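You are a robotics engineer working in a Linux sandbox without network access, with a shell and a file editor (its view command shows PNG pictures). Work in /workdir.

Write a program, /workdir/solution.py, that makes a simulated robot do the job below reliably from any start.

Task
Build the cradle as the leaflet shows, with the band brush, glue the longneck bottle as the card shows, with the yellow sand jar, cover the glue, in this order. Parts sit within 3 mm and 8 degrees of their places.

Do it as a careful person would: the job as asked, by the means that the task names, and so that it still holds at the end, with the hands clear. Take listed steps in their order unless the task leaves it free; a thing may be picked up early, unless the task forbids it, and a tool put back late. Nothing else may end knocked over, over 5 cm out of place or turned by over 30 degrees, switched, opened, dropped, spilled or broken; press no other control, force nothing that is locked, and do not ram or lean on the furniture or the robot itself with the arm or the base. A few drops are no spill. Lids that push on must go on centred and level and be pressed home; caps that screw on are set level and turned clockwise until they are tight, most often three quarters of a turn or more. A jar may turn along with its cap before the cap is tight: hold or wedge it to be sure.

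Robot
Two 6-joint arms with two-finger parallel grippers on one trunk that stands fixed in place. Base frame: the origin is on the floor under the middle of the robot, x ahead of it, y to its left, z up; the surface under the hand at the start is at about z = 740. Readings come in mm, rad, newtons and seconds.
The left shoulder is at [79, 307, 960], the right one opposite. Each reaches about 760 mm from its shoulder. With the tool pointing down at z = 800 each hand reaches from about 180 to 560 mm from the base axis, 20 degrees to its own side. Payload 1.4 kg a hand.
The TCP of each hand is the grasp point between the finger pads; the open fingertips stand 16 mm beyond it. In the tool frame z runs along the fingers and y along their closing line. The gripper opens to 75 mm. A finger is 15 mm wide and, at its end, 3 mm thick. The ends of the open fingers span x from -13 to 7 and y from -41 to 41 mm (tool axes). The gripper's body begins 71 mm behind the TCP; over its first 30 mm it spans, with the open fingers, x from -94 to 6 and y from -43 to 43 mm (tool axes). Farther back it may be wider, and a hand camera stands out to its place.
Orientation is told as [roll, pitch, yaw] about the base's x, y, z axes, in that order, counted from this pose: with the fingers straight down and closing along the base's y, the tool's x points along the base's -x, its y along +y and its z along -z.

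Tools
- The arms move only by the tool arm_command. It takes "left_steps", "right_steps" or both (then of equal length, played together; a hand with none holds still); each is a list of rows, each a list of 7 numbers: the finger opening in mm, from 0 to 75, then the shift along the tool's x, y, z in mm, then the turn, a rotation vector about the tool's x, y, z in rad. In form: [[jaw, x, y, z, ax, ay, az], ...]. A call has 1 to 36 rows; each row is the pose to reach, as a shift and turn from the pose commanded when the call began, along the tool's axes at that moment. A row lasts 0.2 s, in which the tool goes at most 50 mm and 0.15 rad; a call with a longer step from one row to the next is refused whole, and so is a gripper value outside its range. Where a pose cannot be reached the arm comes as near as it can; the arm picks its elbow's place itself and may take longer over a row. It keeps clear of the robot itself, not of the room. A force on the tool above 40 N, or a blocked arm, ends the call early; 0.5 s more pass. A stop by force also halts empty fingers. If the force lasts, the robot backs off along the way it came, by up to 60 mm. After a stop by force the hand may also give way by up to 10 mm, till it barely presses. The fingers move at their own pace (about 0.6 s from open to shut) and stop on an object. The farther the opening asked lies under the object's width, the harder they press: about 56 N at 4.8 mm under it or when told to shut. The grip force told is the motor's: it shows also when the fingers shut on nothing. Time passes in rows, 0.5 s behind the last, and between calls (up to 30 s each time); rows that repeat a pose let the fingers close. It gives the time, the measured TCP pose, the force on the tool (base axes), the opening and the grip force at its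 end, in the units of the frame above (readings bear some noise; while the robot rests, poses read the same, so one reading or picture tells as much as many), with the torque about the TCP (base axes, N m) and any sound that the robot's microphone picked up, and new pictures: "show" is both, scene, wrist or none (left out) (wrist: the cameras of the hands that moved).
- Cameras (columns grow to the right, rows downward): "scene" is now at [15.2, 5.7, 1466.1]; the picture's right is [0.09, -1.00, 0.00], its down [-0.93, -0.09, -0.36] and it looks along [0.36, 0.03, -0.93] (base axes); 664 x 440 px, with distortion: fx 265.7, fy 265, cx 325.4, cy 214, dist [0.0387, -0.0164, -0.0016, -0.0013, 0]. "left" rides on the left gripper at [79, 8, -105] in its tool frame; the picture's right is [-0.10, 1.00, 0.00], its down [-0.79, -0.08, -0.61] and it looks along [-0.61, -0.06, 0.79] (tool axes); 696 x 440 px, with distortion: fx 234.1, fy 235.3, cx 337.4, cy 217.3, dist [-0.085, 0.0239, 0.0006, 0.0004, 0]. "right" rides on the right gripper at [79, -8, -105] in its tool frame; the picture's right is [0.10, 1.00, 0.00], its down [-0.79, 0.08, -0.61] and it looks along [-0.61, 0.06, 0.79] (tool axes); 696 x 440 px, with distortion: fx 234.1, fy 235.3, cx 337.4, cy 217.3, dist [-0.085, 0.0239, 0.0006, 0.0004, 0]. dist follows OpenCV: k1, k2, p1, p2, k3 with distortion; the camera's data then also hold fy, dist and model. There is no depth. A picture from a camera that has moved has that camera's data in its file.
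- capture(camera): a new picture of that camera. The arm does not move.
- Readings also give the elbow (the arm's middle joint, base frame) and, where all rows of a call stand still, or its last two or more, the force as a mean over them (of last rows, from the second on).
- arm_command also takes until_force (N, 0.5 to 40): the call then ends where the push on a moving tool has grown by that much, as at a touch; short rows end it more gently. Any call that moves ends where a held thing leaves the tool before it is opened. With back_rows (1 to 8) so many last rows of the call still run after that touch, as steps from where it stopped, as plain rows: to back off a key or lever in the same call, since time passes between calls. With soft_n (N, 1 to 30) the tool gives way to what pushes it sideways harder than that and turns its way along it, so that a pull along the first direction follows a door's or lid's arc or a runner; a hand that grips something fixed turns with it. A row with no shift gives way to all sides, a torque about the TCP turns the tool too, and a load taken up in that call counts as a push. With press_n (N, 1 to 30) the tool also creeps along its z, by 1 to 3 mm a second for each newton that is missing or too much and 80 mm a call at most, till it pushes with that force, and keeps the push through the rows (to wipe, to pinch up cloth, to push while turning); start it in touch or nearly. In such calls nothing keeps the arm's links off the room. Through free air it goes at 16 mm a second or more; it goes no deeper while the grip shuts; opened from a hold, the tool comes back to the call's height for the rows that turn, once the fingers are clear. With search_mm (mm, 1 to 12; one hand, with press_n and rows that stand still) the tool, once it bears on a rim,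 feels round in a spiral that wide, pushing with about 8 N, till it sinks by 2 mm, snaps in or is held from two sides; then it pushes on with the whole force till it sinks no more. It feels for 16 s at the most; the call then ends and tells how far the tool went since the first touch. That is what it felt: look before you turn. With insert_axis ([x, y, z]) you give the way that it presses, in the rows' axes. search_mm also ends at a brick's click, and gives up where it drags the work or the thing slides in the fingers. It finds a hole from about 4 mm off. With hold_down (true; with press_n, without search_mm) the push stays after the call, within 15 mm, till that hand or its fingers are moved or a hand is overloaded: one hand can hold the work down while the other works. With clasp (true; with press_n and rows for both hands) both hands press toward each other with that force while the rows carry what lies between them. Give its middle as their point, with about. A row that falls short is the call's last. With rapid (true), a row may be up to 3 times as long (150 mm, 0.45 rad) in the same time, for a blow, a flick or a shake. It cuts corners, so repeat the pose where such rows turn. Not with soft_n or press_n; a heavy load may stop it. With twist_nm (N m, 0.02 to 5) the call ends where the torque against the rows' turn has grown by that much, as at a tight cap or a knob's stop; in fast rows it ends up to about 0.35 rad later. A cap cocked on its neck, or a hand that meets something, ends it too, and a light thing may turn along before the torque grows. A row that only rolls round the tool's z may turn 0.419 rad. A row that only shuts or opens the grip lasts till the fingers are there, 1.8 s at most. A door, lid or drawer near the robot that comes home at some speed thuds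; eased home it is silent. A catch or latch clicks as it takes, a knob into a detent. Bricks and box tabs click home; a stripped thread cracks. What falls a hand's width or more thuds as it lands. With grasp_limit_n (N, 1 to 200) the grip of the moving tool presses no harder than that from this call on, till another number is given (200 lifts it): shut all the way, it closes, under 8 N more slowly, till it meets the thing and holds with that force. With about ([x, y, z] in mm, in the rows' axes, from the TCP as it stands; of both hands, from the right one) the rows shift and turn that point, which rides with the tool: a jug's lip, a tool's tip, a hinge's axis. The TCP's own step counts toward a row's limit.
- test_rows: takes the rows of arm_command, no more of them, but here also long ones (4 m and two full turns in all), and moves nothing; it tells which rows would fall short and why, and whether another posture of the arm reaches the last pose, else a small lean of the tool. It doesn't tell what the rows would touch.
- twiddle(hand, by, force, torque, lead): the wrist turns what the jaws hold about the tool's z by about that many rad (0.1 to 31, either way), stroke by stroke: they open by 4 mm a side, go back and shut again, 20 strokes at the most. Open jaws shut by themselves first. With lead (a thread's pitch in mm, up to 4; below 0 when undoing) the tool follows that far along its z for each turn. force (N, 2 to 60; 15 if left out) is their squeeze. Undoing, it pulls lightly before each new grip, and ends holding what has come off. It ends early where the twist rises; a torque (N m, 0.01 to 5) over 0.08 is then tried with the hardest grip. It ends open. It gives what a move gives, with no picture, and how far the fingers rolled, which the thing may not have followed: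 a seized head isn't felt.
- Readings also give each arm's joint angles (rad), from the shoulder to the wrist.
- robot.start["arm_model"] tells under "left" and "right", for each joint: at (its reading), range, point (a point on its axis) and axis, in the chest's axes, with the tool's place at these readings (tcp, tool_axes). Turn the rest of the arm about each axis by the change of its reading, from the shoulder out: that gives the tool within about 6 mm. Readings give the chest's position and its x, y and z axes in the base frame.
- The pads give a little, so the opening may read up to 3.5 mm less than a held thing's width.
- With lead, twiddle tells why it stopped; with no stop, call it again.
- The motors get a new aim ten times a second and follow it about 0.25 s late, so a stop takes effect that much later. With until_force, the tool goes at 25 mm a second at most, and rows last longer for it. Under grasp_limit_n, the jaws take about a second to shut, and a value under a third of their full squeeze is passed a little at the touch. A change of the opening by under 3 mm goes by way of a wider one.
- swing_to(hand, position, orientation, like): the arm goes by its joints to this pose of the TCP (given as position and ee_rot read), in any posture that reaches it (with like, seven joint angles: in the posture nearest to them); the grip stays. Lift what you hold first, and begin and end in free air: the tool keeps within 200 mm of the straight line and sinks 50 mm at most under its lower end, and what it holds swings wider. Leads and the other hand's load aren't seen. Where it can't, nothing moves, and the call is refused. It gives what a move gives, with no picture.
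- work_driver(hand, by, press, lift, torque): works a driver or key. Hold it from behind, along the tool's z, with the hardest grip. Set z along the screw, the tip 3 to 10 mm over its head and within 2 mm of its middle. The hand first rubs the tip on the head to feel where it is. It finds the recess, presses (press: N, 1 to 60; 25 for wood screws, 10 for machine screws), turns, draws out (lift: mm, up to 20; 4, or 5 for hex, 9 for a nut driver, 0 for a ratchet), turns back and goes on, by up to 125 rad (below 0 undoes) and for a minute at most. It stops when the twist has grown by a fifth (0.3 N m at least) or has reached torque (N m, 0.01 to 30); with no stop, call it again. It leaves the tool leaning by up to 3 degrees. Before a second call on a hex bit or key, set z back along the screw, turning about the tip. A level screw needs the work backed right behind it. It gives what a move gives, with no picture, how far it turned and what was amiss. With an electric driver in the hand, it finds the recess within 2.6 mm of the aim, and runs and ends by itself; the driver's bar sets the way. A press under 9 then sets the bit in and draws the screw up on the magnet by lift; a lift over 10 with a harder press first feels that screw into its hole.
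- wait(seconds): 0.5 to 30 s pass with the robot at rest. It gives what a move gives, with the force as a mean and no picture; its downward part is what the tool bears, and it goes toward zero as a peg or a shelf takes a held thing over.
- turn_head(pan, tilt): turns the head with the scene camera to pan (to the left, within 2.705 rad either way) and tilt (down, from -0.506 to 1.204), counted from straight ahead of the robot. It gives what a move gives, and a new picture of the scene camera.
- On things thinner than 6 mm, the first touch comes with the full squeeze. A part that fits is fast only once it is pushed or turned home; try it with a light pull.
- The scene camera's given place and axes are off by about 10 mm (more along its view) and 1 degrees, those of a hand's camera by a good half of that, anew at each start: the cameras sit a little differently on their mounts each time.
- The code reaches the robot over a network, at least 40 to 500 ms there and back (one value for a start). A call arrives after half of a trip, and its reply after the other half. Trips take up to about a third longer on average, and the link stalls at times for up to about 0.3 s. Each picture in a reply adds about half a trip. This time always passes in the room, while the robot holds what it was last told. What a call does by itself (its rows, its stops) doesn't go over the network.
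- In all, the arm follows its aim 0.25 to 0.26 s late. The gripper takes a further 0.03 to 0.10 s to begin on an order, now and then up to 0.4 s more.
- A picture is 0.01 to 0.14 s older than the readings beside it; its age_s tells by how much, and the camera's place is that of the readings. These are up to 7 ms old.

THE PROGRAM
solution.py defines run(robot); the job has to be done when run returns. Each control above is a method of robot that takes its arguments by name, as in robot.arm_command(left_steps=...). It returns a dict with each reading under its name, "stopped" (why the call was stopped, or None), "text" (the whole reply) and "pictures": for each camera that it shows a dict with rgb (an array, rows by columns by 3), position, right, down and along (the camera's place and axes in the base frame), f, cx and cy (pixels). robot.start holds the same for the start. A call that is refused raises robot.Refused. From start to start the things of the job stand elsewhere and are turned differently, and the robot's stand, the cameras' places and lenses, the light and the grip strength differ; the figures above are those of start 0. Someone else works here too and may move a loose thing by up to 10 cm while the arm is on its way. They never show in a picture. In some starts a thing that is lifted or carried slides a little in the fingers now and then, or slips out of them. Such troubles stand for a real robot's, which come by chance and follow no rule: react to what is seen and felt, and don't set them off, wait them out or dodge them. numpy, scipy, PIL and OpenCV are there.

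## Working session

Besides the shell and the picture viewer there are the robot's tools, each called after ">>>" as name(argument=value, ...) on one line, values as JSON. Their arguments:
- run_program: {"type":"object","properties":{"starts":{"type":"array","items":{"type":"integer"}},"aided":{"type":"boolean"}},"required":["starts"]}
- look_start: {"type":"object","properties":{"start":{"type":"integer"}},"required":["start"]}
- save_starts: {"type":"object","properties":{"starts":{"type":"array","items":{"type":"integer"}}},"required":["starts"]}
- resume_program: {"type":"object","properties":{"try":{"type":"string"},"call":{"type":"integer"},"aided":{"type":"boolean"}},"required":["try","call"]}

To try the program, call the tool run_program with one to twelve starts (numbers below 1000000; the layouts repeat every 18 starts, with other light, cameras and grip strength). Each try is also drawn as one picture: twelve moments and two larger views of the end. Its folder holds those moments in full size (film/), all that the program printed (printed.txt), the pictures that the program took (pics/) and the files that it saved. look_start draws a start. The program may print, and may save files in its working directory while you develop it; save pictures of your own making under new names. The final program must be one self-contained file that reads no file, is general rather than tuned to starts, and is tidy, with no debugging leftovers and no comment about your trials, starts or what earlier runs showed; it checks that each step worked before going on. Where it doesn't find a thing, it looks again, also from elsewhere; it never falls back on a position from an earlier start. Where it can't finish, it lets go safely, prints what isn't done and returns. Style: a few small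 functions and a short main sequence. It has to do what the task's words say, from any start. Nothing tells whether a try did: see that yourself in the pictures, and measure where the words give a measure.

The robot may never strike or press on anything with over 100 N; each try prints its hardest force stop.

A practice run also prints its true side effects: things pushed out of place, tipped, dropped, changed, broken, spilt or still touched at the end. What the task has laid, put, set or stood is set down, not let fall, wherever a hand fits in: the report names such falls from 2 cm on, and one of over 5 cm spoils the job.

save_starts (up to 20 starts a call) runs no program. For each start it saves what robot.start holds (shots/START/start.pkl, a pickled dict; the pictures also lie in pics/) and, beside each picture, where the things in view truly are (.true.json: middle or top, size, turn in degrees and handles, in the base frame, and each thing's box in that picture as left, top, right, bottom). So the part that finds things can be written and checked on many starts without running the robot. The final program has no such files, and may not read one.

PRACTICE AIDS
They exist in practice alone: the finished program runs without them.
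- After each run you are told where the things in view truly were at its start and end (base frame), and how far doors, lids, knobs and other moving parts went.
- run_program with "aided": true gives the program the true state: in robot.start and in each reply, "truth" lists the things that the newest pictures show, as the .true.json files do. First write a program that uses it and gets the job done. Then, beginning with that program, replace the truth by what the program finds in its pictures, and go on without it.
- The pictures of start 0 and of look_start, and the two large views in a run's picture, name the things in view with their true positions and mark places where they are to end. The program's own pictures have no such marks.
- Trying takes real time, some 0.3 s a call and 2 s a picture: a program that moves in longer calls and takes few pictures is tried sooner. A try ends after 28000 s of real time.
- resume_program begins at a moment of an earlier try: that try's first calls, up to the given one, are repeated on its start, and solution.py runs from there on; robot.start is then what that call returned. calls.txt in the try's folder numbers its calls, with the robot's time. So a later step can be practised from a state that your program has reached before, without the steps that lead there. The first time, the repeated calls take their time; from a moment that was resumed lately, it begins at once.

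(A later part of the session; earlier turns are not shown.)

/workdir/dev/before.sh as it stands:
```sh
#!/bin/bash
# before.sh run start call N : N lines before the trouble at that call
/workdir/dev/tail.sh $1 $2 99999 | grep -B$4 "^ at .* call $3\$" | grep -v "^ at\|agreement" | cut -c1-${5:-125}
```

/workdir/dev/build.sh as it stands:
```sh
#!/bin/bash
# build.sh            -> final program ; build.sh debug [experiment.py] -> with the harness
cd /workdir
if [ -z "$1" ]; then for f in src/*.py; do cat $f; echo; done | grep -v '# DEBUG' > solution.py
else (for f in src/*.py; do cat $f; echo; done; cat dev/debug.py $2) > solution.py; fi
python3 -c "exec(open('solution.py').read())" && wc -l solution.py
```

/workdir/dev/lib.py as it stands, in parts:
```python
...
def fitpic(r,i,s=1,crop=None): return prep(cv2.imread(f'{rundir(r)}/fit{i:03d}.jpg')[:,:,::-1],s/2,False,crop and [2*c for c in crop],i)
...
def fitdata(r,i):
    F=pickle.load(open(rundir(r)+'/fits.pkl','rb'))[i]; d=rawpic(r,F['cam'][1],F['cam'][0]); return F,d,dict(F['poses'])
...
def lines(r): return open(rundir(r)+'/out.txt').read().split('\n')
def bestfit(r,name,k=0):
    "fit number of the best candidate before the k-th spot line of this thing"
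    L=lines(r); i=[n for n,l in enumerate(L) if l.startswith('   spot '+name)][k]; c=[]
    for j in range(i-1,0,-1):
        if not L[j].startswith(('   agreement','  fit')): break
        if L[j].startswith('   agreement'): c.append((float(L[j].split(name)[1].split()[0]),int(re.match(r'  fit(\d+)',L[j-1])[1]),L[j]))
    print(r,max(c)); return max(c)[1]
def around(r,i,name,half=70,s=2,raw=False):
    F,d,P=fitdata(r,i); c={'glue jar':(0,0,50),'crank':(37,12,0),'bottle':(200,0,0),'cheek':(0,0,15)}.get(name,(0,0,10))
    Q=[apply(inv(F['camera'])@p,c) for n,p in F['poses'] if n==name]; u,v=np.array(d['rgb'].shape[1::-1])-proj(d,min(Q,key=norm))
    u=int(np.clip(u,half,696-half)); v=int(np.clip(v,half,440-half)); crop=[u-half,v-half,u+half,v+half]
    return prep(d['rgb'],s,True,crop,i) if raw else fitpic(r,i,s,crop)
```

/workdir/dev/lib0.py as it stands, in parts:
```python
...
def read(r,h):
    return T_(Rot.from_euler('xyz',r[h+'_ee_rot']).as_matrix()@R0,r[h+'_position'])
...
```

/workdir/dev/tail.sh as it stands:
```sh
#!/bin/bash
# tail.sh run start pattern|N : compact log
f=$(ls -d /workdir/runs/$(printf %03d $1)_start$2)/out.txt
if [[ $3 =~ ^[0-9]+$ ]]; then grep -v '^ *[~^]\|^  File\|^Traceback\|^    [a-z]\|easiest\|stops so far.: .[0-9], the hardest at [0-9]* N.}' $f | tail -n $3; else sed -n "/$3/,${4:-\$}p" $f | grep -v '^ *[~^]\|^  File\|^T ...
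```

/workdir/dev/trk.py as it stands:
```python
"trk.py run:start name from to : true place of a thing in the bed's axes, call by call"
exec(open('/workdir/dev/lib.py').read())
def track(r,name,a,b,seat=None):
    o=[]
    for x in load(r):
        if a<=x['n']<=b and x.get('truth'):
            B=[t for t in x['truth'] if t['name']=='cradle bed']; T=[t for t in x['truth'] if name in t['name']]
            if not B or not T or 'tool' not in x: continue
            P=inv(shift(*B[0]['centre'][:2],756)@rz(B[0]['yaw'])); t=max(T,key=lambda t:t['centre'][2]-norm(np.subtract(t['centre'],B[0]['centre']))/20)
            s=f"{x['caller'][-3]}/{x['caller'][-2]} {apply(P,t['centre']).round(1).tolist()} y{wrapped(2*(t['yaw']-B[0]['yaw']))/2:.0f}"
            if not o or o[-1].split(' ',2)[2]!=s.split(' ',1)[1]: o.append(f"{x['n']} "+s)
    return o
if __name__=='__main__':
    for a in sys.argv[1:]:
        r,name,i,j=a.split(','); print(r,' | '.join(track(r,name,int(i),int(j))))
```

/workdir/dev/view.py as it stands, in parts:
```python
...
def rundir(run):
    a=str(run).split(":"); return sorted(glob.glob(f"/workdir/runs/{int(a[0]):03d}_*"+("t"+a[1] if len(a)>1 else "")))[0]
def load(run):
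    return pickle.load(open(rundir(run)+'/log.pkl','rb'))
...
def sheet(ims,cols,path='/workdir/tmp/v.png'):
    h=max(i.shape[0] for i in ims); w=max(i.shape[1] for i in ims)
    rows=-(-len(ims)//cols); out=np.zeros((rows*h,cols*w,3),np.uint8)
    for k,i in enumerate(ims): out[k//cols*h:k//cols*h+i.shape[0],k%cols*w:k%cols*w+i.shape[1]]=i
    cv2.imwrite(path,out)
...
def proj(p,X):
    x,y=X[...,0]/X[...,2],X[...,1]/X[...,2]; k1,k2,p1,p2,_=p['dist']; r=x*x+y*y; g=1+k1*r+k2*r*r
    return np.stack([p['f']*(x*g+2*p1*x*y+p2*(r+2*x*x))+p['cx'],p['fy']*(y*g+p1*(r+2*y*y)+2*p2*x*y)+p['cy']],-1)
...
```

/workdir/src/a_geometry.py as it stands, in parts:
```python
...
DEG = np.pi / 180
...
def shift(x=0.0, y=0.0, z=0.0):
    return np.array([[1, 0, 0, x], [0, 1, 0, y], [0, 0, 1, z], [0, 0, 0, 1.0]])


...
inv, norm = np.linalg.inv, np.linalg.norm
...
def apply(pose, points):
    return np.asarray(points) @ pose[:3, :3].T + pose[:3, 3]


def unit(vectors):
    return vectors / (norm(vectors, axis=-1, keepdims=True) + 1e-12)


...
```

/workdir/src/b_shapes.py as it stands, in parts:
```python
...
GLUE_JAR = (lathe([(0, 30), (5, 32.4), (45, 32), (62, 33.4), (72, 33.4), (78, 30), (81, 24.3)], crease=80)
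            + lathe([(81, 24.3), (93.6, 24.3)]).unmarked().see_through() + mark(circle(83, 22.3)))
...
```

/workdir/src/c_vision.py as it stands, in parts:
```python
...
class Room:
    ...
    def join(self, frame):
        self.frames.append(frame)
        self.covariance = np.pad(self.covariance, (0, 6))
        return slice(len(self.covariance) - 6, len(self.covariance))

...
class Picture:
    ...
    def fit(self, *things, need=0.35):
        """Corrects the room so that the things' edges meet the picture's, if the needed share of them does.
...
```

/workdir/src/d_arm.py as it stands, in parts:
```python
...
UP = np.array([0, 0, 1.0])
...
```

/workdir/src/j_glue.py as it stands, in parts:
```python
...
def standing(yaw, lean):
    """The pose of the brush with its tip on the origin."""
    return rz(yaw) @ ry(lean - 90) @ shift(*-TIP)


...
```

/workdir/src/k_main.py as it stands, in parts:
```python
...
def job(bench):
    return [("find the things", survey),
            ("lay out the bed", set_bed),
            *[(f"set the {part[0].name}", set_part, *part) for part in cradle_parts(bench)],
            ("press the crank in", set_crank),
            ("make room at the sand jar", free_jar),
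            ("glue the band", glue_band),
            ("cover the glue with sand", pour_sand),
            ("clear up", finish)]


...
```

```bash
cd /workdir; for x in "167 345" "170 404" "170 446" "169 176"; do echo "--- $x"; dev/before.sh 32 $x 11 | cut -c1-130; done; python3 dev/trk.py 32:167,longneck,335,345 32:170,longneck,394,404 32:170,longneck,436,446
```

```text
--- 167 345
 fit245 [345] bed+cheek 10 0.74 [0.7 0 -0.7 0 0 0.1] T [6.6 -1.5 0 ]
 fit246 [345] bed+cheek 10 0.73 [-1 1 0.6 0.1 0.1 -0.1] T [6.8 -1.5 0 ]
 fit247 [345] bed+cheek 10 0.75 [0.8 0 -0.6 0 0 0.2] T [6.3 -2 0.1]
 fit248 [345] bed+cheek 10 0.74 [-1.7 0.9 0.8 0.1 0.1 -0.2] T [6.8 -1.7 0.1]
 fit249 [345] bottle 1 0.51 [0.7 -0.3 0.4 0 1.3 0.1] T [8.7 2.1 2.2]
 fit250 [345] bottle 1 0.52 [-0.3 -0.5 -1.3 0 -0.9 0.7] T [9.6 1.8 1.7]
 fit251 [345] bottle 1 0.63 [5.4 0.9 0.8 -0.4 0.1 0 ] T [7 -2.7 -0.4]
 fit252 [345] bottle 1 0.76 [-0.1 -1.1 -0.8 1.6 -0.2 0 ] T [6.4 -2.1 -0.1]
 fit253 [345] bottle 1 0.75 [5.2 -0.2 0 0.7 -0.2 0 ] T [6.3 -1.8 -0.4]
 fit254 [345] bottle 1 0.63 [0.1 0.3 -0.2 0 0 0 ] T [6.3 -1.9 -0.1]
Trouble: the bottle is not where it should be
--- 170 404
 fit303 [404] bed+cheek 10 0.68 [-0.4 -0.2 -0.1 0 0 0 ] T [-1.2 0.8 0 ]
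 fit304 [404] bed+cheek 10 0.74 [-0.6 2.1 -0.1 0.1 0.1 0.1] T [-0.8 0.7 0 ]
 fit305 [404] bed+cheek 10 0.67 [-0.4 -0.3 -0.1 0 0 0.1] T [-1.3 1.1 0 ]
 fit306 [404] bed+cheek 10 0.74 [-0.4 2.3 -0.1 0.1 0.1 0.1] T [-0.6 0.8 0 ]
 fit307 [404] bottle 1 0.43 [0.5 -0.3 0.7 0 1.5 0.4] T [-1.1 1.1 2.3]
 fit308 [404] bottle 1 0.52 [0.7 0.3 0.8 -0.3 -0.2 0 ] T [-1 0.3 1.4]
 fit309 [404] bottle 1 0.57 [2.8 -1.8 -1.3 0.5 0.2 0 ] T [-4.1 0.1 1.4]
 fit310 [404] bottle 1 0.54 [0 -0.3 0 -1.6 -0.6 0.9] T [-2.7 -0.6 0.4]
 fit311 [404] bottle 1 0.55 [2.4 1.6 -13.2 -0.4 -4 -0.4] T [-1.9 -0.3 5.3]
 fit312 [404] bottle 1 0.33 FAIL [0 0 0 0 0 0.] T [-1.9 -0.3 5.3]
Trouble: the bottle is not where it should be
--- 170 446
 fit361 [438] bed+cheek 9 0.67 [0.3 0.2 0 -0.1 0 -0.1] T [-0.4 0.6 0 ]
 fit362 [438] bed+cheek 9 0.59 [-2.4 0.2 -0.5 0 0 0.1] T [-0.1 1.2 0 ]
 fit363 [438] bottle 1 0.65 [0 0.1 -0.3 0.5 -0.1 -0.1] T [-5.9 -11.3 4.3]
 fit364 [438] bottle 1 0.17 FAIL [0 0 0 0 0 -0.] T [-5.9 -11.3 4.3]
 fit365 [438] bottle 1 0.70 [0.1 0.2 -0.4 0.4 -0.2 -0.1] T [-5.9 -11.4 4.3]
 fit366 [438] bottle 1 0.17 FAIL [0 0 0 0 0 0.] T [-5.9 -11.4 4.3]
 fit367 [438] bottle 1 0.50 [-11.2 0 15.7 -0.1 2.5 -0.1] T [-0.6 -1.2 -6.3]
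 fit368 [438] bottle 1 0.21 FAIL [0 0 0 0 0 0.] T [-0.6 -1.2 -6.3]
 trim [3.26 -1.12 0.38 -0.12 -1.07 0.24]
 down [5.7 -3.61 1.48 -0.92 -1.38 0.36]
Trouble: the bottle did not go home
--- 169 176
 fit140 [169] roller 1 0.43 [0.5 -0.1 1.7 0.7 -1.3 -0.1] T [9.7 2.2 -0.7]
 sits [0.63 0.13 1.08 0.39 -1.69 0.03]
===== set_part pan [169] cpu 50 wall 10
 fit141 [172] bed+cheek 7 0.71 [6.4 1.8 3.5 0.2 0.1 0 ] T [8 1.6 0 ]
 fit142 [172] leaflet 1 0.98 [-0.6 -0.2 2.4 0 -0.4 0.1] T 
 fit143 [172] card 1 0.94 [-1.1 0.1 1.3 -0.1 0.1 -0.1] T 
 fit144 [174] pan 1 0.81 [-1.1 -2.2 -4.7 3.4 1.5 -0.1] T [12 2.8 0.1]
 fit145 [174] pan 1 0.78 [-0.2 0 -0.3 0.2 0.2 0 ] T [12 2.7 0.4]
 grip left pan 3 [0 -51.4 27 ] [0 0 -1.] [1 0 -0.]
 fit146 [176] pan 1 0.18 FAIL [0 0 0 0 0 0.] T [29 27.7 0.4]
Trouble: the pan is not where it should be
32:167 335 look/look [-11.0, -2.0, 71.0] y79 | 337 lay/trim [-11.4, 0.2, 70.0] y79 | 338 lay/slide [-12.2, -0.4, 56.0] y81 | 339 lay/trim [-12.2, -0.4, 55.0] y81 | 340 lay/slide [-9.4, -0.8, 54.0] y86 | 341 release/let_go [-10.0, -0.0, 54.0] y86 | 342 set_part/release [-10.0, -0.0, 53.0] y-90
32:170 394 look/look [-9.8, -0.7, 74.0] y86 | 395 lay/trim [-10.7, -1.2, 74.0] y86 | 396 lay/trim [-10.8, 1.1, 74.0] y86 | 397 lay/slide [-11.6, 0.6, 57.0] y85 | 398 lay/trim [-12.1, -0.7, 57.0] y85 | 399 lay/slide [-12.9, -1.2, 54.0] y86 | 401 set_part/release [-13.9, 0.5, 53.0] y-90
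32:170 436 lay/slide [-19.6, -1.4, 81.0] y-57 | 437 look/look [-19.6, -1.4, 81.0] y-59 | 439 lay/trim [-21.9, -1.4, 79.0] y-37 | 440 lay/trim [-22.8, -1.9, 79.0] y-37 | 441 lay/trim [-22.8, -1.9, 79.0] y-38 | 442 lay/slide [-21.9, -1.4, 66.0] y-69 | 444 lay/trim [-21.9, -1.4, 66.0] y-70 | 446 lay/slide [-21.4, -4.6, 62.0] y-80
```

```bash
cd /workdir; cat > tmp/x.py <<'E'
exec(open('/workdir/dev/lib.py').read())
sheet([fitpic('32:170',i,1) for i in (307,308,363,364)],2)
E
python3 tmp/x.py
```

```text
(no output)
```

View /workdir/tmp/v.png

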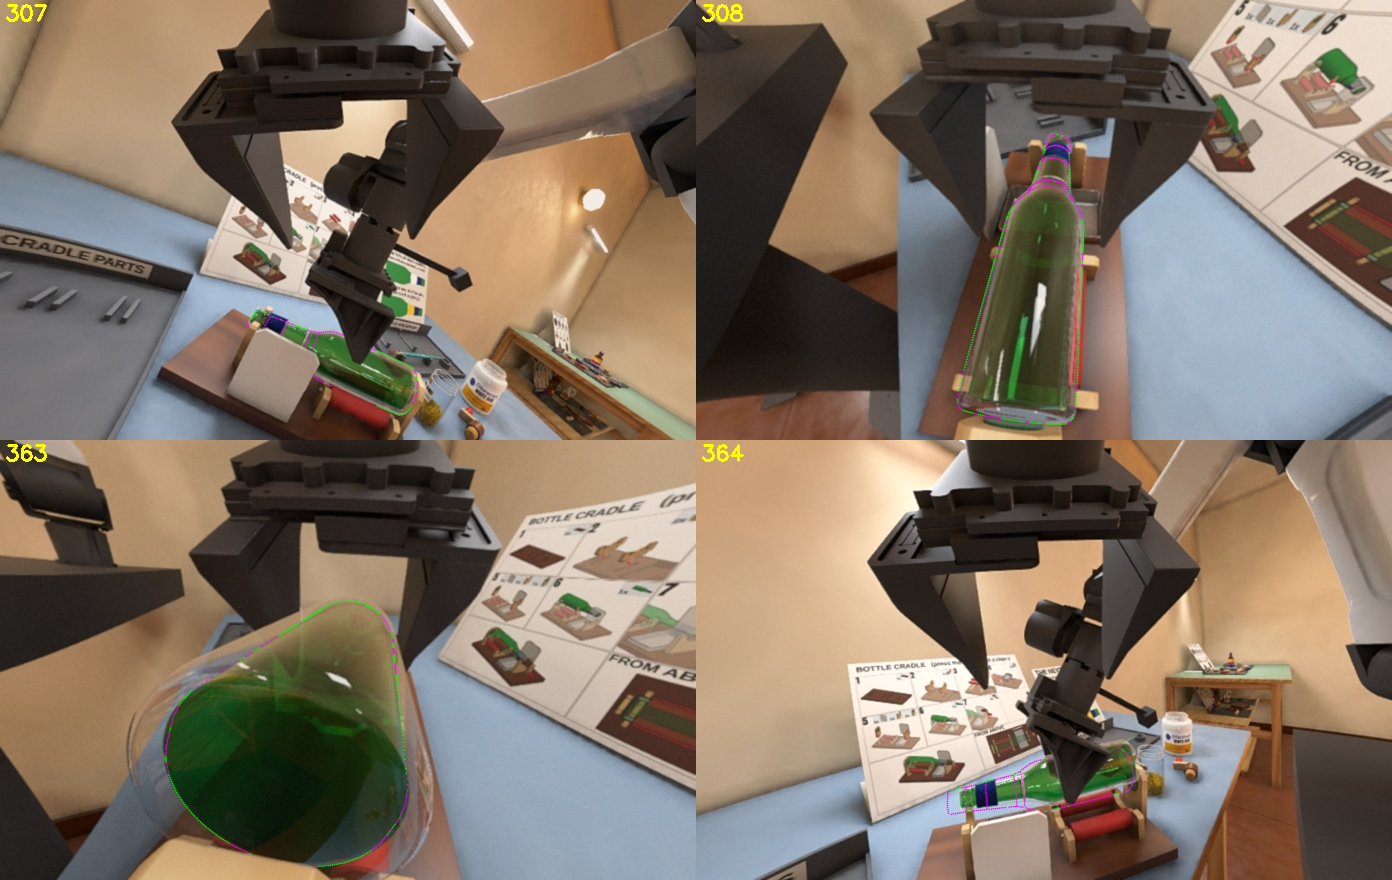

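```bash
cd /workdir; cat > tmp/x.py <<'E'
import glob,re
for f in sorted(glob.glob('/workdir/runs/03[012]_*/out.txt')):
    L=open(f).read().split('\n'); on=False; o=[]
    for l in L:
        if l.startswith('====='): on='set_part bottle' in l
        if not on: continue
        if l.startswith('   grip'):
            v=[list(map(float,x.split())) for x in re.findall(r'\[(.*?)\]',l)]; o.append(f'| {l.split()[1][0]} cam{"neck" if v[2][0]>0 else "base"} p{v[1][0]*(1 if v[2][0]>0 else -1):+.2f}')
        m=re.match(r'  fit\d+ \[.*?\] bottle 1 (\S+)',l)
        if m: o.append(m[1][2:])
        if l.startswith('   sits'): o.append('S'+str([round(float(x),1) for x in l.split('[')[1][:-1].split()[:3]]))
        if l.startswith('Trouble'): o.append('TROUBLE')
    if o: print(f[14:17],f[23:26],' '.join(o))
E
python3 tmp/x.py
```

```text
030 129 69 49 52 81 83 80 48 79 48 46 46 80 51 81 51 56 79 55 69 56 73 77 37 S[0.6, 0.4, -0.0]
030 135 83 73 84 85 38 84 39 52 53 85 52 86 48 50 46 60 76 58 40 77 58 S[-0.1, 0.1, 0.1]
030 136 79 78 86 76 62 75 62 55 54 80 48 82 48 54 83 64 74 63 71 67 45 S[0.9, 0.2, 0.2]
030 137 88 83 87 89 43 84 43 38 59 88 47 89 47 44 86 56 78 37 79 81 58 S[0.7, 0.3, -0.3]
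031 144 82 86 84 75 38 61 30 54 45 77 51 76 34 53 78 43 52 30 78 78 44 S[2.8, 0.5, -0.8]
031 146 72 53 51 77 73 61 12 54 20 48 59 50 35 59 37 57 72 54 80 49 49 71 57 S[1.3, 0.4, 0.4]
031 147 74 59 57 85 88 80 50 78 40 52 71 78 57 74 53 59 66 49 72 54 46 77 34 S[0.9, 0.7, 0.2]
031 148 76 83 72 78 36 66 23 56 79 81 57 76 30 59 81 61 76 38 54 76 56 S[0.4, 0.5, 0.4]
031 149 80 81 74 73 45 74 37 46 40 71 49 72 41 41 47 50 77 39 52 80 53 S[0.7, 0.3, -0.4]
031 150 83 89 97 78 58 47 42 52 59 81 62 55 34 59 81 65 80 61 75 79 63 S[0.4, 0.3, 0.4]
031 151 75 56 58 74 82 80 50 80 41 48 60 82 58 78 54 53 80 51 53 58 55 81 64 S[1.8, 0.6, 0.3]
031 153 86 84 81 81 36 82 36 46 53 76 38 82 55 56 81 65 80 51 78 74 61 S[1.3, 0.3, 0.1]
031 154 83 81 78 84 51 74 37 41 56 77 53 78 52 52 75 57 80 44 80 75 49 S[0.3, 0.0, -0.0]
031 155 81 81 77 77 45 78 46 45 78 75 47 75 47 40 61 58 74 46 76 77 59 S[-0.2, 0.2, 0.1]
032 156 75 56 | r cambase p-0.26 78 76 76 46 77 48 46 35 74 42 69 44 47 60 46 80 41 69 S[0.6, 0.2, 0.2]
032 157 81 | r cambase p-0.00 80 89 87 25 69 23 45 50 81 39 86 35 47 78 50 54 S[1.3, 0.7, 0.2]
032 158 79 | r cambase p-0.00 84 88 63 46 49 38 47 67 51 51 73 46 50 79 55 74 60 66 59 27 S[1.1, 0.3, 0.8]
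032 159 83 | r cambase p-0.26 81 86 82 55 83 60 81 58 42 86 51 50 S[0.7, 0.2, -0.3]
032 161 76 | r cambase p-0.00 88 95 82 54 81 56 90 57 66 78 S[1.4, 0.5, 0.4]
032 164 79 | r cambase p-0.00 88 79 70 52 61 26 44 62 76 48 81 54 37 68 50 78 57 79 S[1.7, 0.6, 0.4]
032 165 74 75 | r cambase p-0.00 89 88 67 20 82 18 52 51 86 30 85 31 57 87 50 74 45 49 76 46 S[1.2, 0.5, -0.1]
032 167 75 84 | r cambase p-0.00 88 83 73 40 59 32 49 74 74 39 73 40 58 58 51 52 63 76 75 63 TROUBLE 63 65 57 49 59 61 65 64 67 65 66 61 | l camneck p-0.50 61 58 70 36 70 44 76 62 66 71 54 71 71 61 74 35 72 35 S[-0.1, 0.9, 0.2]
032 169 81 | r cambase p-0.26 81 84 81 40 81 41 82 42 78 44 55 61 46 79 79 55 S[1.1, 0.0, 0.1]
032 170 77 | r cambase p-0.00 85 92 80 33 79 33 49 56 83 41 83 42 43 52 57 54 55 33 TROUBLE 47 35 44 29 41 35 49 39 22 24 56 52 22 21 21 32 55 43 58 65 42 64 64 53 67 68 69 70 69 | r cambase p-0.50 69 71 60 21 60 20 46 19 65 17 70 17 50 21 TROUBLE 63 60 65 63 22 64 21 58 59 72 50 46 21 56 70 47 73 48 77 79 31 S[-1.1, 0.8, -0.1]
032 172 78 | r cambase p-0.26 78 70 78 46 79 45 77 51 78 50 58 77 52 76 S[0.9, 0.5, -0.1]
```

```bash
cd /workdir; awk '/^===== set_crank/,/^===== free_jar/' runs/032_start158/out.txt | grep -v '^  fit\|agreement\|easiest see\|come near\|^   at\|push\|trim' | cut -c1-150 | head -50; for d in runs/03[12]_*; do echo -n "${d: -3}:"; awk '/^===== set_crank/,/^===== free_jar/' $d/out.txt | grep -c 'laid down' | tr '\n' ' '; done
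```

```text
===== set_crank  [324 t=672] cpu 65 wall 17.7
  easiest grip the crank 7.21
   grip right crank 48.3 [24.2  -1.39  7.88] [ 0.    0.17 -0.98] [-0.    0.98  0.17]
  easiest put the crank aside 20.33
   aside crank [ 384.17 -475.08  784.82] [ 410. -480.  754.] 0.0 78.510604931
  easiest put the crank down 378.46
Trouble: the crank had to be laid down for a better grip
   spot crank 0.77 [ 411. -480.  752.] [ 9.6 -1.   0.6]
  easiest grip the crank 9.59
   grip right crank 48.3 [24.2  -1.39  7.88] [ 0.    0.17 -0.98] [-0.    0.98  0.17]
  easiest put the crank aside 19.54
   aside crank [ 411.68 -480.84  784.81] [ 410. -480.  754.] 0.0 94.279028241
  easiest put the crank down 378.07
Trouble: the crank had to be laid down for a better grip
   spot crank 0.71 [ 412. -482.  752.] [10.3 -1.4  0.7]
  easiest grip the crank 9.95
   grip right crank 48.3 [24.2  -1.39  7.88] [ 0.    0.17 -0.98] [-0.    0.98  0.17]
  easiest put the crank aside 19.67
   aside crank [ 412.69 -482.16  784.13] [ 410. -480.  754.] 0.0 109.895886167
  easiest put the crank down 378.6
Trouble: the crank had to be laid down for a better grip
   spot crank 0.86 [ 409. -480.  751.] [11.5 -2.5  0.6]
  easiest grip the crank 8.83
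   keeps first grip   grip right crank 13.6 [63.   25.46  9.85] [ 0.    0.17 -0.98] [-1.  0. -0.]
  easiest grip the crank 4.59
   grip left crank 23.6 [24.4  5.2 -0. ] [ 0.5  -0.87  0.  ] [-0.87 -0.5   0.  ]
  easiest bring the crank 2.44
  easiest grip the bottle 2.8
   grip right bottle 60 [30.  0.  0.] [ 0.57  0.14 -0.81] [-0.82  0.1  -0.56]
   in [ 4.97  0.26 -0.78  0.2   0.23 -0.06]
   [453 t=954] arm_command {'heard': 'snap'}
===== free_jar  [461 t=965] cpu 129 wall 28.3
144:0 145:0 146:0 147:0 148:0 149:0 150:0 151:0 152:0 153:0 154:0 155:0 156:0 157:0 158:3 159:0 160:0 161:0 164:0 165:0 167:0 169:1 170:1 172:0 
```

```bash
cd /workdir; ls runs/032_start158 | grep -v '^fit[0-9]\|^ck_'; ls runs/032_start158 | grep ck_ | tr '\n' ' '; ls -la src/ | cut -c30-; diff -r src tmp/src_bak4 && echo same; cat dev/ck.py; cat dev/fakeall.sh; wc -l dev/fake.py; cat dev/fake.py | cut -c1-220
```

```text
calls.txt
film
film.png
fits.pkl
log.pkl
out.txt
pics
printed.txt
solution.py
ck_0.pkl ck_105.pkl ck_138.pkl ck_170.pkl ck_202.pkl ck_234.pkl ck_265.pkl ck_292.pkl ck_30.pkl ck_324.pkl ck_461.pkl ck_48.pkl ck_484.pkl ck_647.pkl ck_77.pkl ck_778.pkl 
6 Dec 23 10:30 .
6 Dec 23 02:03 ..
5 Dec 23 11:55 a_geometry.py
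9 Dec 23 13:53 b_shapes.py
6 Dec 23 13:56 c_vision.py
2 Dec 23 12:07 d_arm.py
0 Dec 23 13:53 e_plan.py
9 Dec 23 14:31 f_bench.py
6 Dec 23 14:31 g_handle.py
3 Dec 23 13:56 h_find.py
9 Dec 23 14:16 i_build.py
4 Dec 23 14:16 j_glue.py
3 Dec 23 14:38 k_main.py
same
def experiment(robot):
    "CK=run:start:call  STEPS=n"
    r,s,n=os.environ['CK'].split(':'); d=f'/workdir/runs/{int(r):03d}_start{s}'
    b=Bench(robot); restore(b,f'{d}/ck_{n}.pkl'); TRUTH['now']=[]; SPY._r.truth=[]
    for a in b.arms: a.rest()
    k=[l.split('[')[1].split()[0] for l in open(d+'/out.txt') if l.startswith('=====')].index(n)
    if os.environ.get('PRE'): exec(os.environ['PRE'],dict(globals(),b=b))
    for st in job(b)[k:k+int(os.environ.get('STEPS',1))]:
        if not persist(b,*st[1:]): print('Not done'); break
#!/bin/bash
cd /workdir; export OMP_NUM_THREADS=1 OPENBLAS_NUM_THREADS=1
echo "$@" | tr ' ' '\n' | xargs -P2 -I{} sh -c 'timeout 270 python3 dev/fake.py {} > tmp/f{}.txt 2>&1'
for n in "$@"; do echo "#$n" $(grep -h '   site\|^Trouble\|Not done\|Error\|^END' tmp/f$n.txt | cut -c1-70 | uniq -c | sed 's/^ *1 //' | head -7 | tr '\n' '|'); done
48 dev/fake.py
"""kinematic stand-in: python3 dev/fake.py layouts..."""
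import sys,json,pickle,os
src=open('/workdir/solution.py').read(); os.makedirs('/workdir/tmp/fake',exist_ok=True); os.chdir('/workdir/tmp/fake')
exec(src)
class Fake:
    Refused=RuntimeError
    def __init__(s,n):
        s.start=pickle.load(open(f'/workdir/shots/{n}/start.pkl','rb')); s.pics=s.start['pictures']; s.t=0
        T=json.load(open(f'/workdir/tmp/true{n}.json'))
        if n==15: T.append(dict(name='bottle and brush tray',centre=[569,-419,761],yaw=-91))
        s.truth=s.start['truth']=T; s.cmd={}; s.m={}; s.w={}
        for h,side in(('left',1),('right',-1)):
            q=s.start[h+'_joint angles']; s.cmd[h]=np.array([-side*q[0],q[1],q[3]-np.pi/2,q[4]-np.pi/2,side*(q[5]-np.pi/2),side*q[6]]); s.m[h]=s.cmd[h].copy(); s.w[h]=75
    def reply(s):
        r=dict(stopped=None,text='',pictures=s.pics,time_s=s.t,truth=s.truth)
        for h,side in(('left',1),('right',-1)):
            a=s.m[h]; r[h+'_joint angles']=[-side*a[0],a[1],0,a[2]+np.pi/2,a[3]+np.pi/2,side*a[4]+np.pi/2,side*a[5]]; r[h+'_gripper_width']=s.w[h]; r[h+'_wrist_force']=[0,0,0]
        return r
    def arm_command(s,**k):
        for h in('left','right'):
            rows=k.get(h+'_steps')
            if not rows: continue
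            arm=getattr(BENCH,h); assert len(rows)<=36; O=P=chain(s.cmd[h])[-1]
            for row in rows:
                Q=O@from_step(row[1:]); d=to_step(inv(P)@Q); assert norm(d[:3])<=50 and norm(d[3:])<=.15,d; P=Q
                s.cmd[h]=unchain(Q); c=s.cmd[h]-arm.give(s.cmd[h],None); s.m[h]=np.clip(s.m[h],c-FRICTION[0],c+FRICTION[1])
            assert 0<=row[0]<=75
            if row[0]>0: s.w[h]=row[0]
            elif 'grasp_limit_n' in k:
                near=sorted((norm((t.pose@g.pose-arm.tool.pose)*(5,5,5,1)),g.width) for t in BENCH.room.frames if getattr(t,'grips',None) and norm(t.place-arm.tool.place)<150 for g in [*t.grips,*t.spare])
                s.w[h]=60 if arm.other.held is BENCH.crank and norm(arm.tool.place-BENCH.bottle.place)<100 else near[0][1] if near and near[0][0]<6 else 0
            n=len(rows)
        s.t+=.2*n+.75
        return s.reply()
    def swing_to(s,hand,position,orientation):
        P=shift(*position); P[:3,:3]=Rotation.from_euler('xyz',orientation).as_matrix(); s.cmd[hand]=unchain(shift(-60,-300 if hand=='left' else 300,-900)@P@DOWN); s.t+=1; return s.reply()
    def turn_head(s,**k): return s.reply()
    capture=wait=turn_head
_bi=Bench.__init__
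def bi(self,robot): globals()['BENCH']=self; _bi(self,robot)
Bench.__init__=bi
def pinit(self,camera,data):
    self.camera,self.room,self.rgb=camera,camera.room,data['rgb']; self.focus=np.array([data['f']]*2); self.centre=np.array([data['cx'],data['cy']]); self.lens=np.array(data['dist']); self.size=np.array(self.rgb.shape[1:
Picture.__init__=pinit; Picture.fit=lambda *a,**k:1.0
FAKE=True
if os.path.exists('/workdir/dev/fake_more.py'): exec(open('/workdir/dev/fake_more.py').read())
for n in sys.argv[1:]:
    print('######## layout',n); LOG.clear(); run(Fake(int(n)))
```

```bash
cd /workdir; dev/build.sh debug >/dev/null; diff solution.py runs/032_start158/solution.py | head -20; grep -n "cost=15" runs/032_start158/solution.py | cut -c1-160; cat dev/fake_more.py | cut -c1-200; dev/build.sh >/dev/null
```

```text
1025:                     + [grip for roll in ROLLED for grip in grips(shift(24.2) @ roll, 48.3, ACROSS, [0], backs=(8,), cost=15)]
1026:                     + grips(shift(26), 23.6, ALONG, (-45, -30, -15, 30, 45), ALL_ROUND, (8,), cost=15))
_restore=restore
def restore(b,path):
    _restore(b,path); F=SPY._r
    for a in (b.left,b.right): F.cmd[a.name]=a.aim.copy(); F.m[a.name]=a.joints.readings.copy()
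_give=Arm.give
Arm.give=lambda self,angles,push:_give(self,angles,None)
_ac=Fake.arm_command
def ac(s,**k):
    r=_ac(s,**k)
    if k.get('left_steps') and k.get('right_steps') and BENCH.left.held is BENCH.crank: r['heard']='snap'
    return r
Fake.arm_command=ac
_sip=sand_in_pan
def sand_in_pan(p,pan): _sip(p,pan); return float(BENCH.tilt>113)

EXTRA=json.load(open('/workdir/tmp/extra.json'))
_fi=Fake.__init__
def fi(s,n): _fi(s,n); globals()['X']=EXTRA[str(n)]
Fake.__init__=fi
def see_table(b,p): b.table_corners=np.array(X['table']); b.fixtures.solid+=block(-200,2000,b.table_corners[1,1],2000,0,2000).unmarked()
def likely_poses(b,p,th,*a):
    if th.name in X: x,y,yaw=X[th.name]; return [shift(x,y,TABLE)@rz(yaw)]
    t={t['name']:t for t in TRUTH['now']}[NAMES[th.name]]; P=shift(*t['centre'])@rz(t['yaw'])
    return [P@rz(-90 if th is b.crank else 0)@shift(*-np.array(CENTRE[th.name]))]
def spot(b,p,th): return True
Picture.colour_share=lambda *a:1.0
Picture.weakest_half=1
SKIP=os.environ.get('SKIP','').split(',')
if 'parts' in SKIP:
    def set_part(b,th,seat,*a): th.assume(b.bed,seat,np.zeros(6))
if 'glue' in SKIP:
    _job=job
    def job(b): return _job(b)[:-3]
if 'short' in SKIP: PORTIONS=2; widest_gap=lambda r:0 if r else 360
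if os.environ.get('PM'):
    def troubled(b): exec(open('/workdir/'+os.environ['PM']).read(),dict(globals(),b=b)); os._exit(0)
```

```bash
cd /workdir; cat > tmp/x.py <<'E'
exec(open('/workdir/dev/lib.py').read())
ims=[]
for s in (156,157,158,159,161,164,165,167,169,170,172):
    r=f'32:{s}'; on=False; o=[]
    for l in lines(r):
        if l.startswith('====='): on='glue_band' in l
        m=re.match(r'  fit(\d+) \[(\d+).*?\] glue jar 1 (\S+).*truth (.*)',l)
        if m and on: o.append((int(m[1]),m[2],m[3],m[4]))
    print(s,' '.join(f'{a}:{c}{d}'.replace('  ',' ') for a,b,c,d in o[:7]))
    if s in (156,157,159,172): ims.append(fitpic(r,o[0][0],0.8))
sheet(ims,2)
E
python3 tmp/x.py
```

```text
156 420:0.46[ 3.8 0.5 -0. ] 421:0.47[ 2.4 -1.9 -0. ] 422:0.46[ 2.4 -1.8 -0. ] 436:0.59[ 3.5 0.2 -0. ] 437:0.53[ 2.9 -0. -0.1] 438:0.54[ 2.9 -0.1 -0.1] 451:0.54[ 3.3 0.2 -0. ]
157 364:0.58[ 0.1 -4.2 -0. ] 365:0.50[-2.3 -4.5 -0. ] 366:0.52[-2.2 -4.5 -0. ] 387:0.44[-0.4 -4.8 -0. ] 388:0.39[-1. -5.9 -0. ] 389:0.39[-1.1 -5.9 -0. ] 400:0.37[-1.6 -5.9 -0. ]
158 390:0.43[ 8.9 -3.5 -0. ] 391:0.42[ 7.6 -4. -0. ] 392:0.45[ 7.5 -4.1 -0. ] 407:0.40[ 8.5 -3.5 -0. ] 408:0.39[ 6.9 -3.1 -0. ] 409:0.38[ 6.8 -3. -0. ] 424:0.38[ 8.3 -3.7 -0. ]
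159 465:0.40[ 4.  0.3 -0. ] 466:0.43[-1.5 0.2 -0. ] 467:0.43[-1.6 0.1 -0. ] 485:0.41[ 3.3 0.5 -0. ] 486:0.46[ 0.  0.6 -0. ] 487:0.45[-0.  0.6 -0. ] 502:0.30[ 3.3 0.5 -0. ]
161 317:0.52[-3.5 -5. -0. ] 318:0.50[-4.7 -5.6 -0. ] 319:0.49[-4.8 -5.6 -0. ] 335:0.42[-3.8 -5.1 -0. ] 336:0.41[-4.3 -5.5 -0. ] 337:0.40[-4.3 -5.4 -0. ] 356:0.55[-4. -5.1 -0. ]
164 457:0.45[ 3.7 -6.4 -0. ] 458:0.37[ 2.2 -8.7 -0. ] 459:0.37[ 2.3 -8.8 -0. ] 478:0.45[ 3. -7.1 -0. ] 479:0.41[ 1.6 -9. -0. ] 480:0.42[ 1.6 -9. -0. ] 499:0.43[ 2.7 -7.4 -0. ]
165 322:0.64[-4.4 -1.6 -0. ] 323:0.62[-4.8 -0.2 -0. ] 324:0.63[-4.8 -0.2 -0. ] 337:0.62[-4.7 -1.4 -0. ] 338:0.60[-5.2 -0.9 -0. ] 339:0.57[-5.4 -0.8 -0. ] 352:0.64[-4.6 -1.2 -0. ]
167 378:0.40[ 8.3 0. -0. ] 379:0.40[ 6.9 2.9 -0. ] 380:0.42[ 6.6 3.5 -0. ] 397:0.45[ 8.1 -0. -0. ] 398:0.46[ 7.9 -0. -0. ] 399:0.43[ 8. -0. -0.] 417:0.40[ 8. 0. -0.]
169 354:0.61[11.9 -0.4 -0. ] 355:0.56[10. -1.8 -0. ] 356:0.56[10. -1.7 -0. ] 374:0.62[11.5 -0.6 -0. ] 375:0.59[10.6 -1.2 -0. ] 376:0.57[10.5 -1.5 -0. ] 389:0.61[11.4 -0.8 -0. ]
170 504:0.60[ 2. -1. -0.] 505:0.44[-0.8 -0.1 -0. ] 506:0.43[-0.8 -0.1 -0. ] 523:0.60[ 1.7 -0.5 -0. ] 524:0.54[ 0.8 0.3 -0.1] 525:0.58[ 0.9 0.3 -0.1] 538:0.53[ 1.1 -0.2 -0. ]
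172 403:0.51[-2.3 -0.7 -0. ] 404:0.51[-2.6 -0.9 -0. ] 405:0.52[-2.5 -1.1 -0. ] 418:0.61[-2.4 -1.4 -0. ] 419:0.50[-2.9 -2.5 -0. ] 420:0.52[-2.9 -2.3 -0. ] 432:0.61[-2.4 -1.6 -0. ]
```

View /workdir/tmp/v.png

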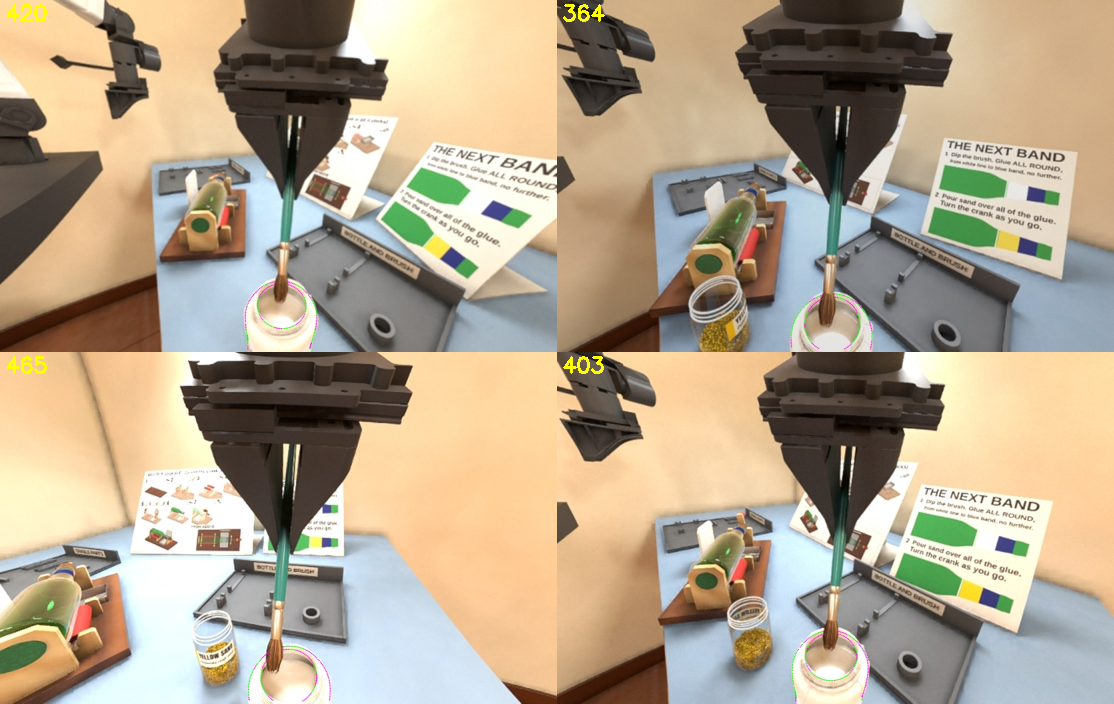

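```bash
cd /workdir; awk '/^===== glue_band/,0' runs/032_start159/out.txt | grep 'agreement\|spot\|Trouble\|easiest see the glue' | cut -c1-90 | head -24; cat > tmp/x.py <<'E'
exec(open('/workdir/dev/lib.py').read())
r='32:159'
I=[bestfit(r,'glue jar',k) for k in (0,1)]+[bestfit(r,'glue jar',-1)]
sheet([fitpic(r,i,0.8) for i in I]+[around('32:156',bestfit('32:156','glue jar'),'glue jar',58,3)],2)
E
python3 tmp/x.py
```

```text
Trouble: the glue jar is not where it should be
  easiest see the glue jar 2.08
   agreement glue jar 0.37 [0.9] 0.85 [ 365. -495.  740.]
   agreement glue jar 0.35 [1.] 0.86 [ 364. -495.  740.]
   spot glue jar 0.35 [ 367. -493.  740.] [ 4.6  2.  -0. ]
  easiest see the glue jar 1.6
   agreement glue jar 0.0 [0.4] 0.85 [ 324. -443.  740.]
   agreement glue jar 0.31 [1.] 1.0 [ 367. -492.  740.]
   spot glue jar 0.35 [ 324. -443.  740.] [ 47.7 -47.9   0. ]
  easiest see the glue jar 1.85
   agreement glue jar 0.25 [0.7] 0.8 [420.  -5. 740.]
   agreement glue jar 0.0 [1.] 1.0 [317. -37. 740.]
   spot glue jar 0.35 [403.  41. 740.] [ -30.8 -531.6    0. ]
  easiest see the glue jar 3.99
   agreement glue jar 0.0 [0.] 1.0 [ 510. -214.  740.]
   spot glue jar 0.35 [ 510. -214.  740.] [-137.8 -277.4    0. ]
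  easiest see the glue jar 4.71
   agreement glue jar 0.0 [0.2] 0.97 [ 513. -264.  740.]
   spot glue jar 0.35 [ 513. -264.  740.] [-141.3 -227.     0. ]
  easiest see the glue jar 2.07
   agreement glue jar 0.0 [0.7] 0.86 [ 506. -369.  740.]
   agreement glue jar 0.0 [1.] 0.95 [ 532. -412.  740.]
   spot glue jar 0.35 [ 506. -369.  740.] [-133.6 -122.1    0. ]
  easiest see the glue jar 2.04
32:159 (0.63, 26, '   agreement glue jar 0.63 [1.] 1.0 [ 367. -491.  740.]')
32:159 (0.88, 80, '   agreement glue jar 0.88 [1.] 1.0 [ 368. -486.  740.]')
32:159 (0.84, 547, '   agreement glue jar 0.84 [1.] 0.85 [ 366. -494.  740.]')
32:156 (0.79, 26, '   agreement glue jar 0.79 [1.] 1.0 [ 396. -287.  740.]')
```

View /workdir/tmp/v.png

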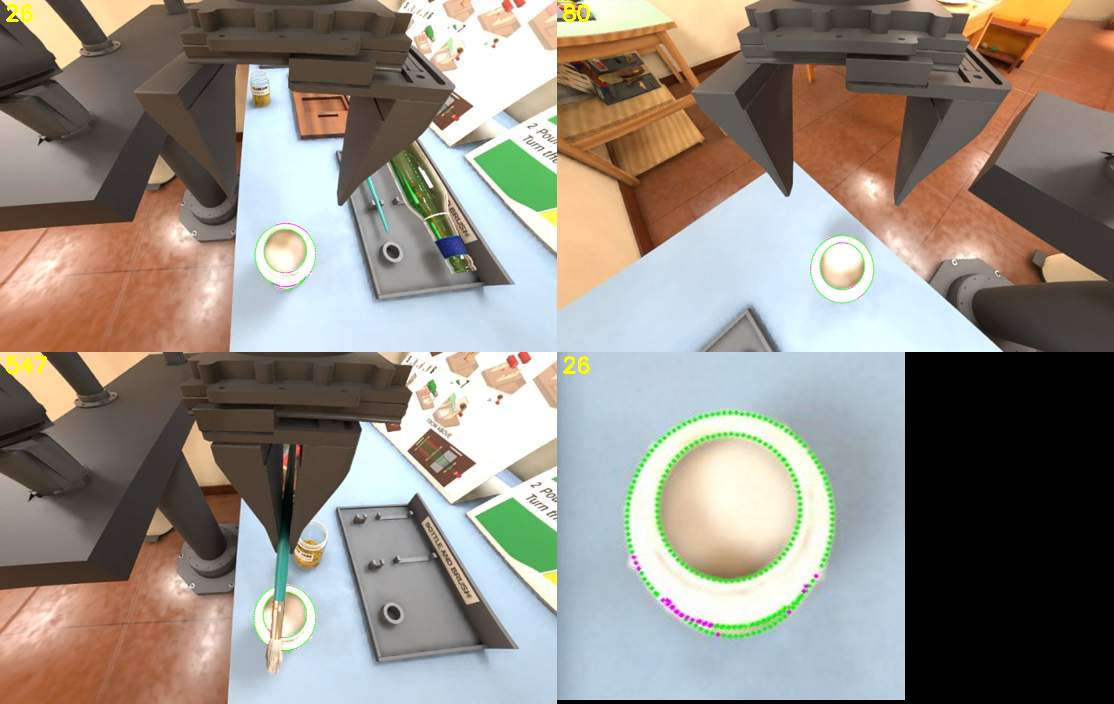

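```bash
cd /workdir; cat > tmp/x.py <<'E'
exec(open('/workdir/dev/lib.py').read())
r='32:159'
L=lines(r); k0=sum(l.startswith('   spot glue jar') for l in L[:[i for i,l in enumerate(L) if l.startswith('===== glue_band')][0]])
I=[bestfit(r,'glue jar',k) for k in (k0,k0+1)]
sheet([around(r,i,'glue jar',70,2,raw) for i in I for raw in (0,1)],4)
for i in I: print([l for l in L if l.startswith(f'  fit{i} ')])
# geometry of the dip view
F,d,P=fitdata(r,465); cam=inv(P['brush'])@F['camera']
pts=GLUE_JAR.points
for back,h,lean in ((25,120,30),(70,120,30),(70,130,45),(40,150,45),(10,150,30),(60,120,15),(25,130,15),(60,130,0),(110,110,30)):
    C=shift(-back,0,h)@standing(0,lean)@cam; uv=np.array([696,440])-proj(d,apply(inv(C),pts)); print(back,h,lean,uv.min(0),uv.max(0),C[:3,3])
E
python3 tmp/x.py
```

```text
32:159 (0.37, 522, '   agreement glue jar 0.37 [0.9] 0.85 [ 365. -495.  740.]')
32:159 (0.31, 525, '   agreement glue jar 0.31 [1.] 1.0 [ 367. -492.  740.]')
['  fit522 [683 t=1609] glue jar 1 0.50  moved [ 3.6  0.8  0.   0.  -0.  -0.3] truth [ 7.3  4.1 -0. ]']
['  fit525 [688 t=1624] glue jar 1 0.37  moved [ 0.3  1.3  0.8 -0.  -0.  -0.8] truth [ 5.4  0.9 -0. ]']
25 120 30 [306.9 371. ] [411.  547.6] [-97.5 -28.9 234.7]
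70 120 30 [330.6 329.5] [412.5 456.8] [-142.5  -28.9  234.7]
70 130 45 [334.7 307. ] [413.3 413. ] [-110.3  -28.9  259.6]
40 150 45 [328.1 348.8] [411.2 460.4] [-80.3 -28.9 279.6]
10 150 30 [302. 417.] [408.4 634.7] [-82.5 -28.9 264.7]
60 120 15 [320.9 368.6] [410.9 542.7] [-159.7  -28.9  212.1]
25 130 15 [296.8 410.7] [409.3 728.7] [-124.7  -28.9  222.1]
60 130 0 [297.2 416. ] [408.8 740. ] [-180.1  -28.9  193.1]
110 110 30 [343.5 295.5] [413.8 401.3] [-182.5  -28.9  224.7]
```

View /workdir/tmp/v.png

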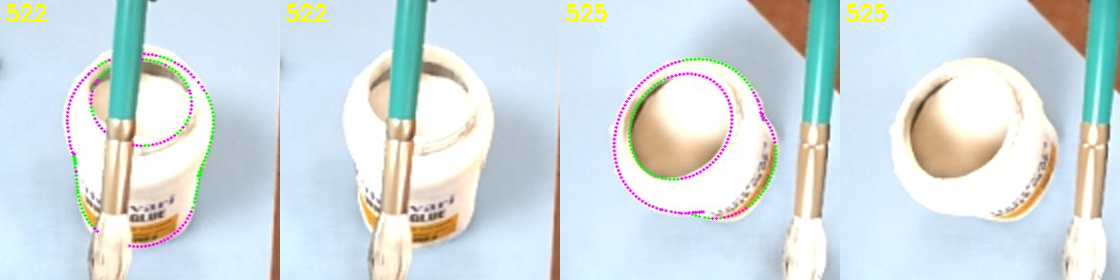

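```bash
cd /workdir; sed -n '/^def lathe/,/^def [a-z]*(/p;/^def loft/,/^def [a-z]*(/p;/def hollow/,/^$/p;/^def mark/,/^$/p' src/a_geometry.py; cat > dev/gj.py <<'E'
exec(open('/workdir/dev/lib.py').read())
def views():
    V=[]
    for s in (156,158,159,161,164,165,167,169,170,172):
        r=f'32:{s}'; FS=pickle.load(open(rundir(r)+'/fits.pkl','rb')); last={F['cam']:i for i,F in FS.items() if F['cam']}
        for i in last.values():
            F=FS[i]; J=dict(F['poses'])['glue jar']; q=apply(inv(F['camera'])@J,(0,0,50)); e=F['camera'][:3,3]-J[:3,3]-(0,0,50)
            if i>100 and q[2]>0 and abs(q[0]/q[2])<.9 and -.7<q[1]/q[2]<-.1 and norm(e)<290: V.append((round(np.arcsin(e[2]/norm(e))/DEG),round(norm(e)),r,i))
    return V
def upright(r,i,s=3):
    "the picture warped onto the plane through the jar's axis that faces the camera"
    F,d,P=fitdata(r,i); J=P['glue jar'][:3,3]; e=F['camera'][:3,3]-J-(0,0,50); x=unit(np.cross(UP,e)); y=np.cross(unit(e),x)
    U,W=np.meshgrid(np.arange(-50,50,1/s),np.arange(65,-70,-1/s)); uv=proj(d,apply(inv(F['camera']),J+(0,0,50)+U[...,None]*x+W[...,None]*y)).astype(np.float32)
    return cv2.remap(np.ascontiguousarray(d['rgb'][:,:,::-1]),uv[...,0],uv[...,1],cv2.INTER_CUBIC)
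if __name__=='__main__':
    V=views(); S=[]
    for a in range(10,80,10): S+=sorted([v for v in V if a<=v[0]<a+10],key=lambda v:v[1])[:4:3]
    print(len(V),S); sheet([upright(*v[2:],2.4) for v in S],6)
E
python3 dev/gj.py
```

```text
    def hollow(self, wall, floor):
        """The same with a floor and four walls in place of its one box, which stands on the origin."""
        x, y, z = self.boxes[0, 1] * (1, 1, 2)
        parts = [(-x, x, -y, y, -2 * floor, floor), (-x, wall - x, -y, y, 0, z), (x - wall, x, -y, y, 0, z),
                 (-x, x, -y, wall - y, 0, z), (-x, x, y - wall, y, 0, z)]
        return Solid(self.edges, self.sharp, self.triangles, [block(*part).boxes for part in parts])

def loft(rings, crease=50, stride=1):
    """The solid through rings of corners that run anticlockwise about the way from ring to ring."""
    rings = np.array(rings, float)
    after = np.roll(rings, -1, 1)
    sides = unit(np.cross(after[1:] - rings[:-1], rings[1:] - after[:-1]))
    caps = unit(np.cross(rings, after).sum(1, keepdims=True)) * np.ones_like(rings)
    faces = np.r_[-caps[:1], sides, caps[-1:]]
    edges = np.r_[np.stack([rings, after, faces[:-1], faces[1:]], 2).reshape(-1, 4, 3),
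                  np.stack([rings[:-1], rings[1:], sides, np.roll(sides, 1, 1)], 2).reshape(-1, 4, 3)]
    few = rings[:, ::stride]
    few = np.r_[few[:1, :1] * np.ones_like(few[:1]), few, few[-1:, :1] * np.ones_like(few[:1])]
    after = np.roll(few, -1, 1)
    triangles = np.r_[np.stack([few[:-1], after[:-1], after[1:]], 2)[1:], np.stack([few[:-1], after[1:], few[1:]], 2)[:-1]]
    low, high = rings.min((0, 1)), rings.max((0, 1))
    box = (low + high) / 2, (high - low) / 2, (abs(caps[0, 0]) < 0.5) * (stride > 1)
    return Solid(edges, (edges[:, 2] * edges[:, 3]).sum(1) < np.cos(crease * DEG), triangles, box)


def circle(z, radius):
def lathe(profile, pose=np.eye(4), crease=50):
    """A turned solid from (height, radius) pairs."""
    return loft(apply(pose, [circle(*ring) for ring in profile]), crease, stride=3)


def oblong(x0, x1, y0, y1, z):
def mark(corners):
    """A closed line on a face that looks up."""
    up = (0, 0, 1)
    return Solid([(a, b, up, up) for a, b in zip(corners, np.roll(corners, -1, 0))], [True] * len(corners))

40 [(22, 261, '32:159', 529), (38, 255, '32:159', 528), (43, 151, '32:164', 347), (44, 188, '32:158', 466), (57, 190, '32:158', 301), (57, 217, '32:158', 519), (63, 189, '32:158', 256), (73, 246, '32:159', 545), (76, 257, '32:159', 533)]
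```

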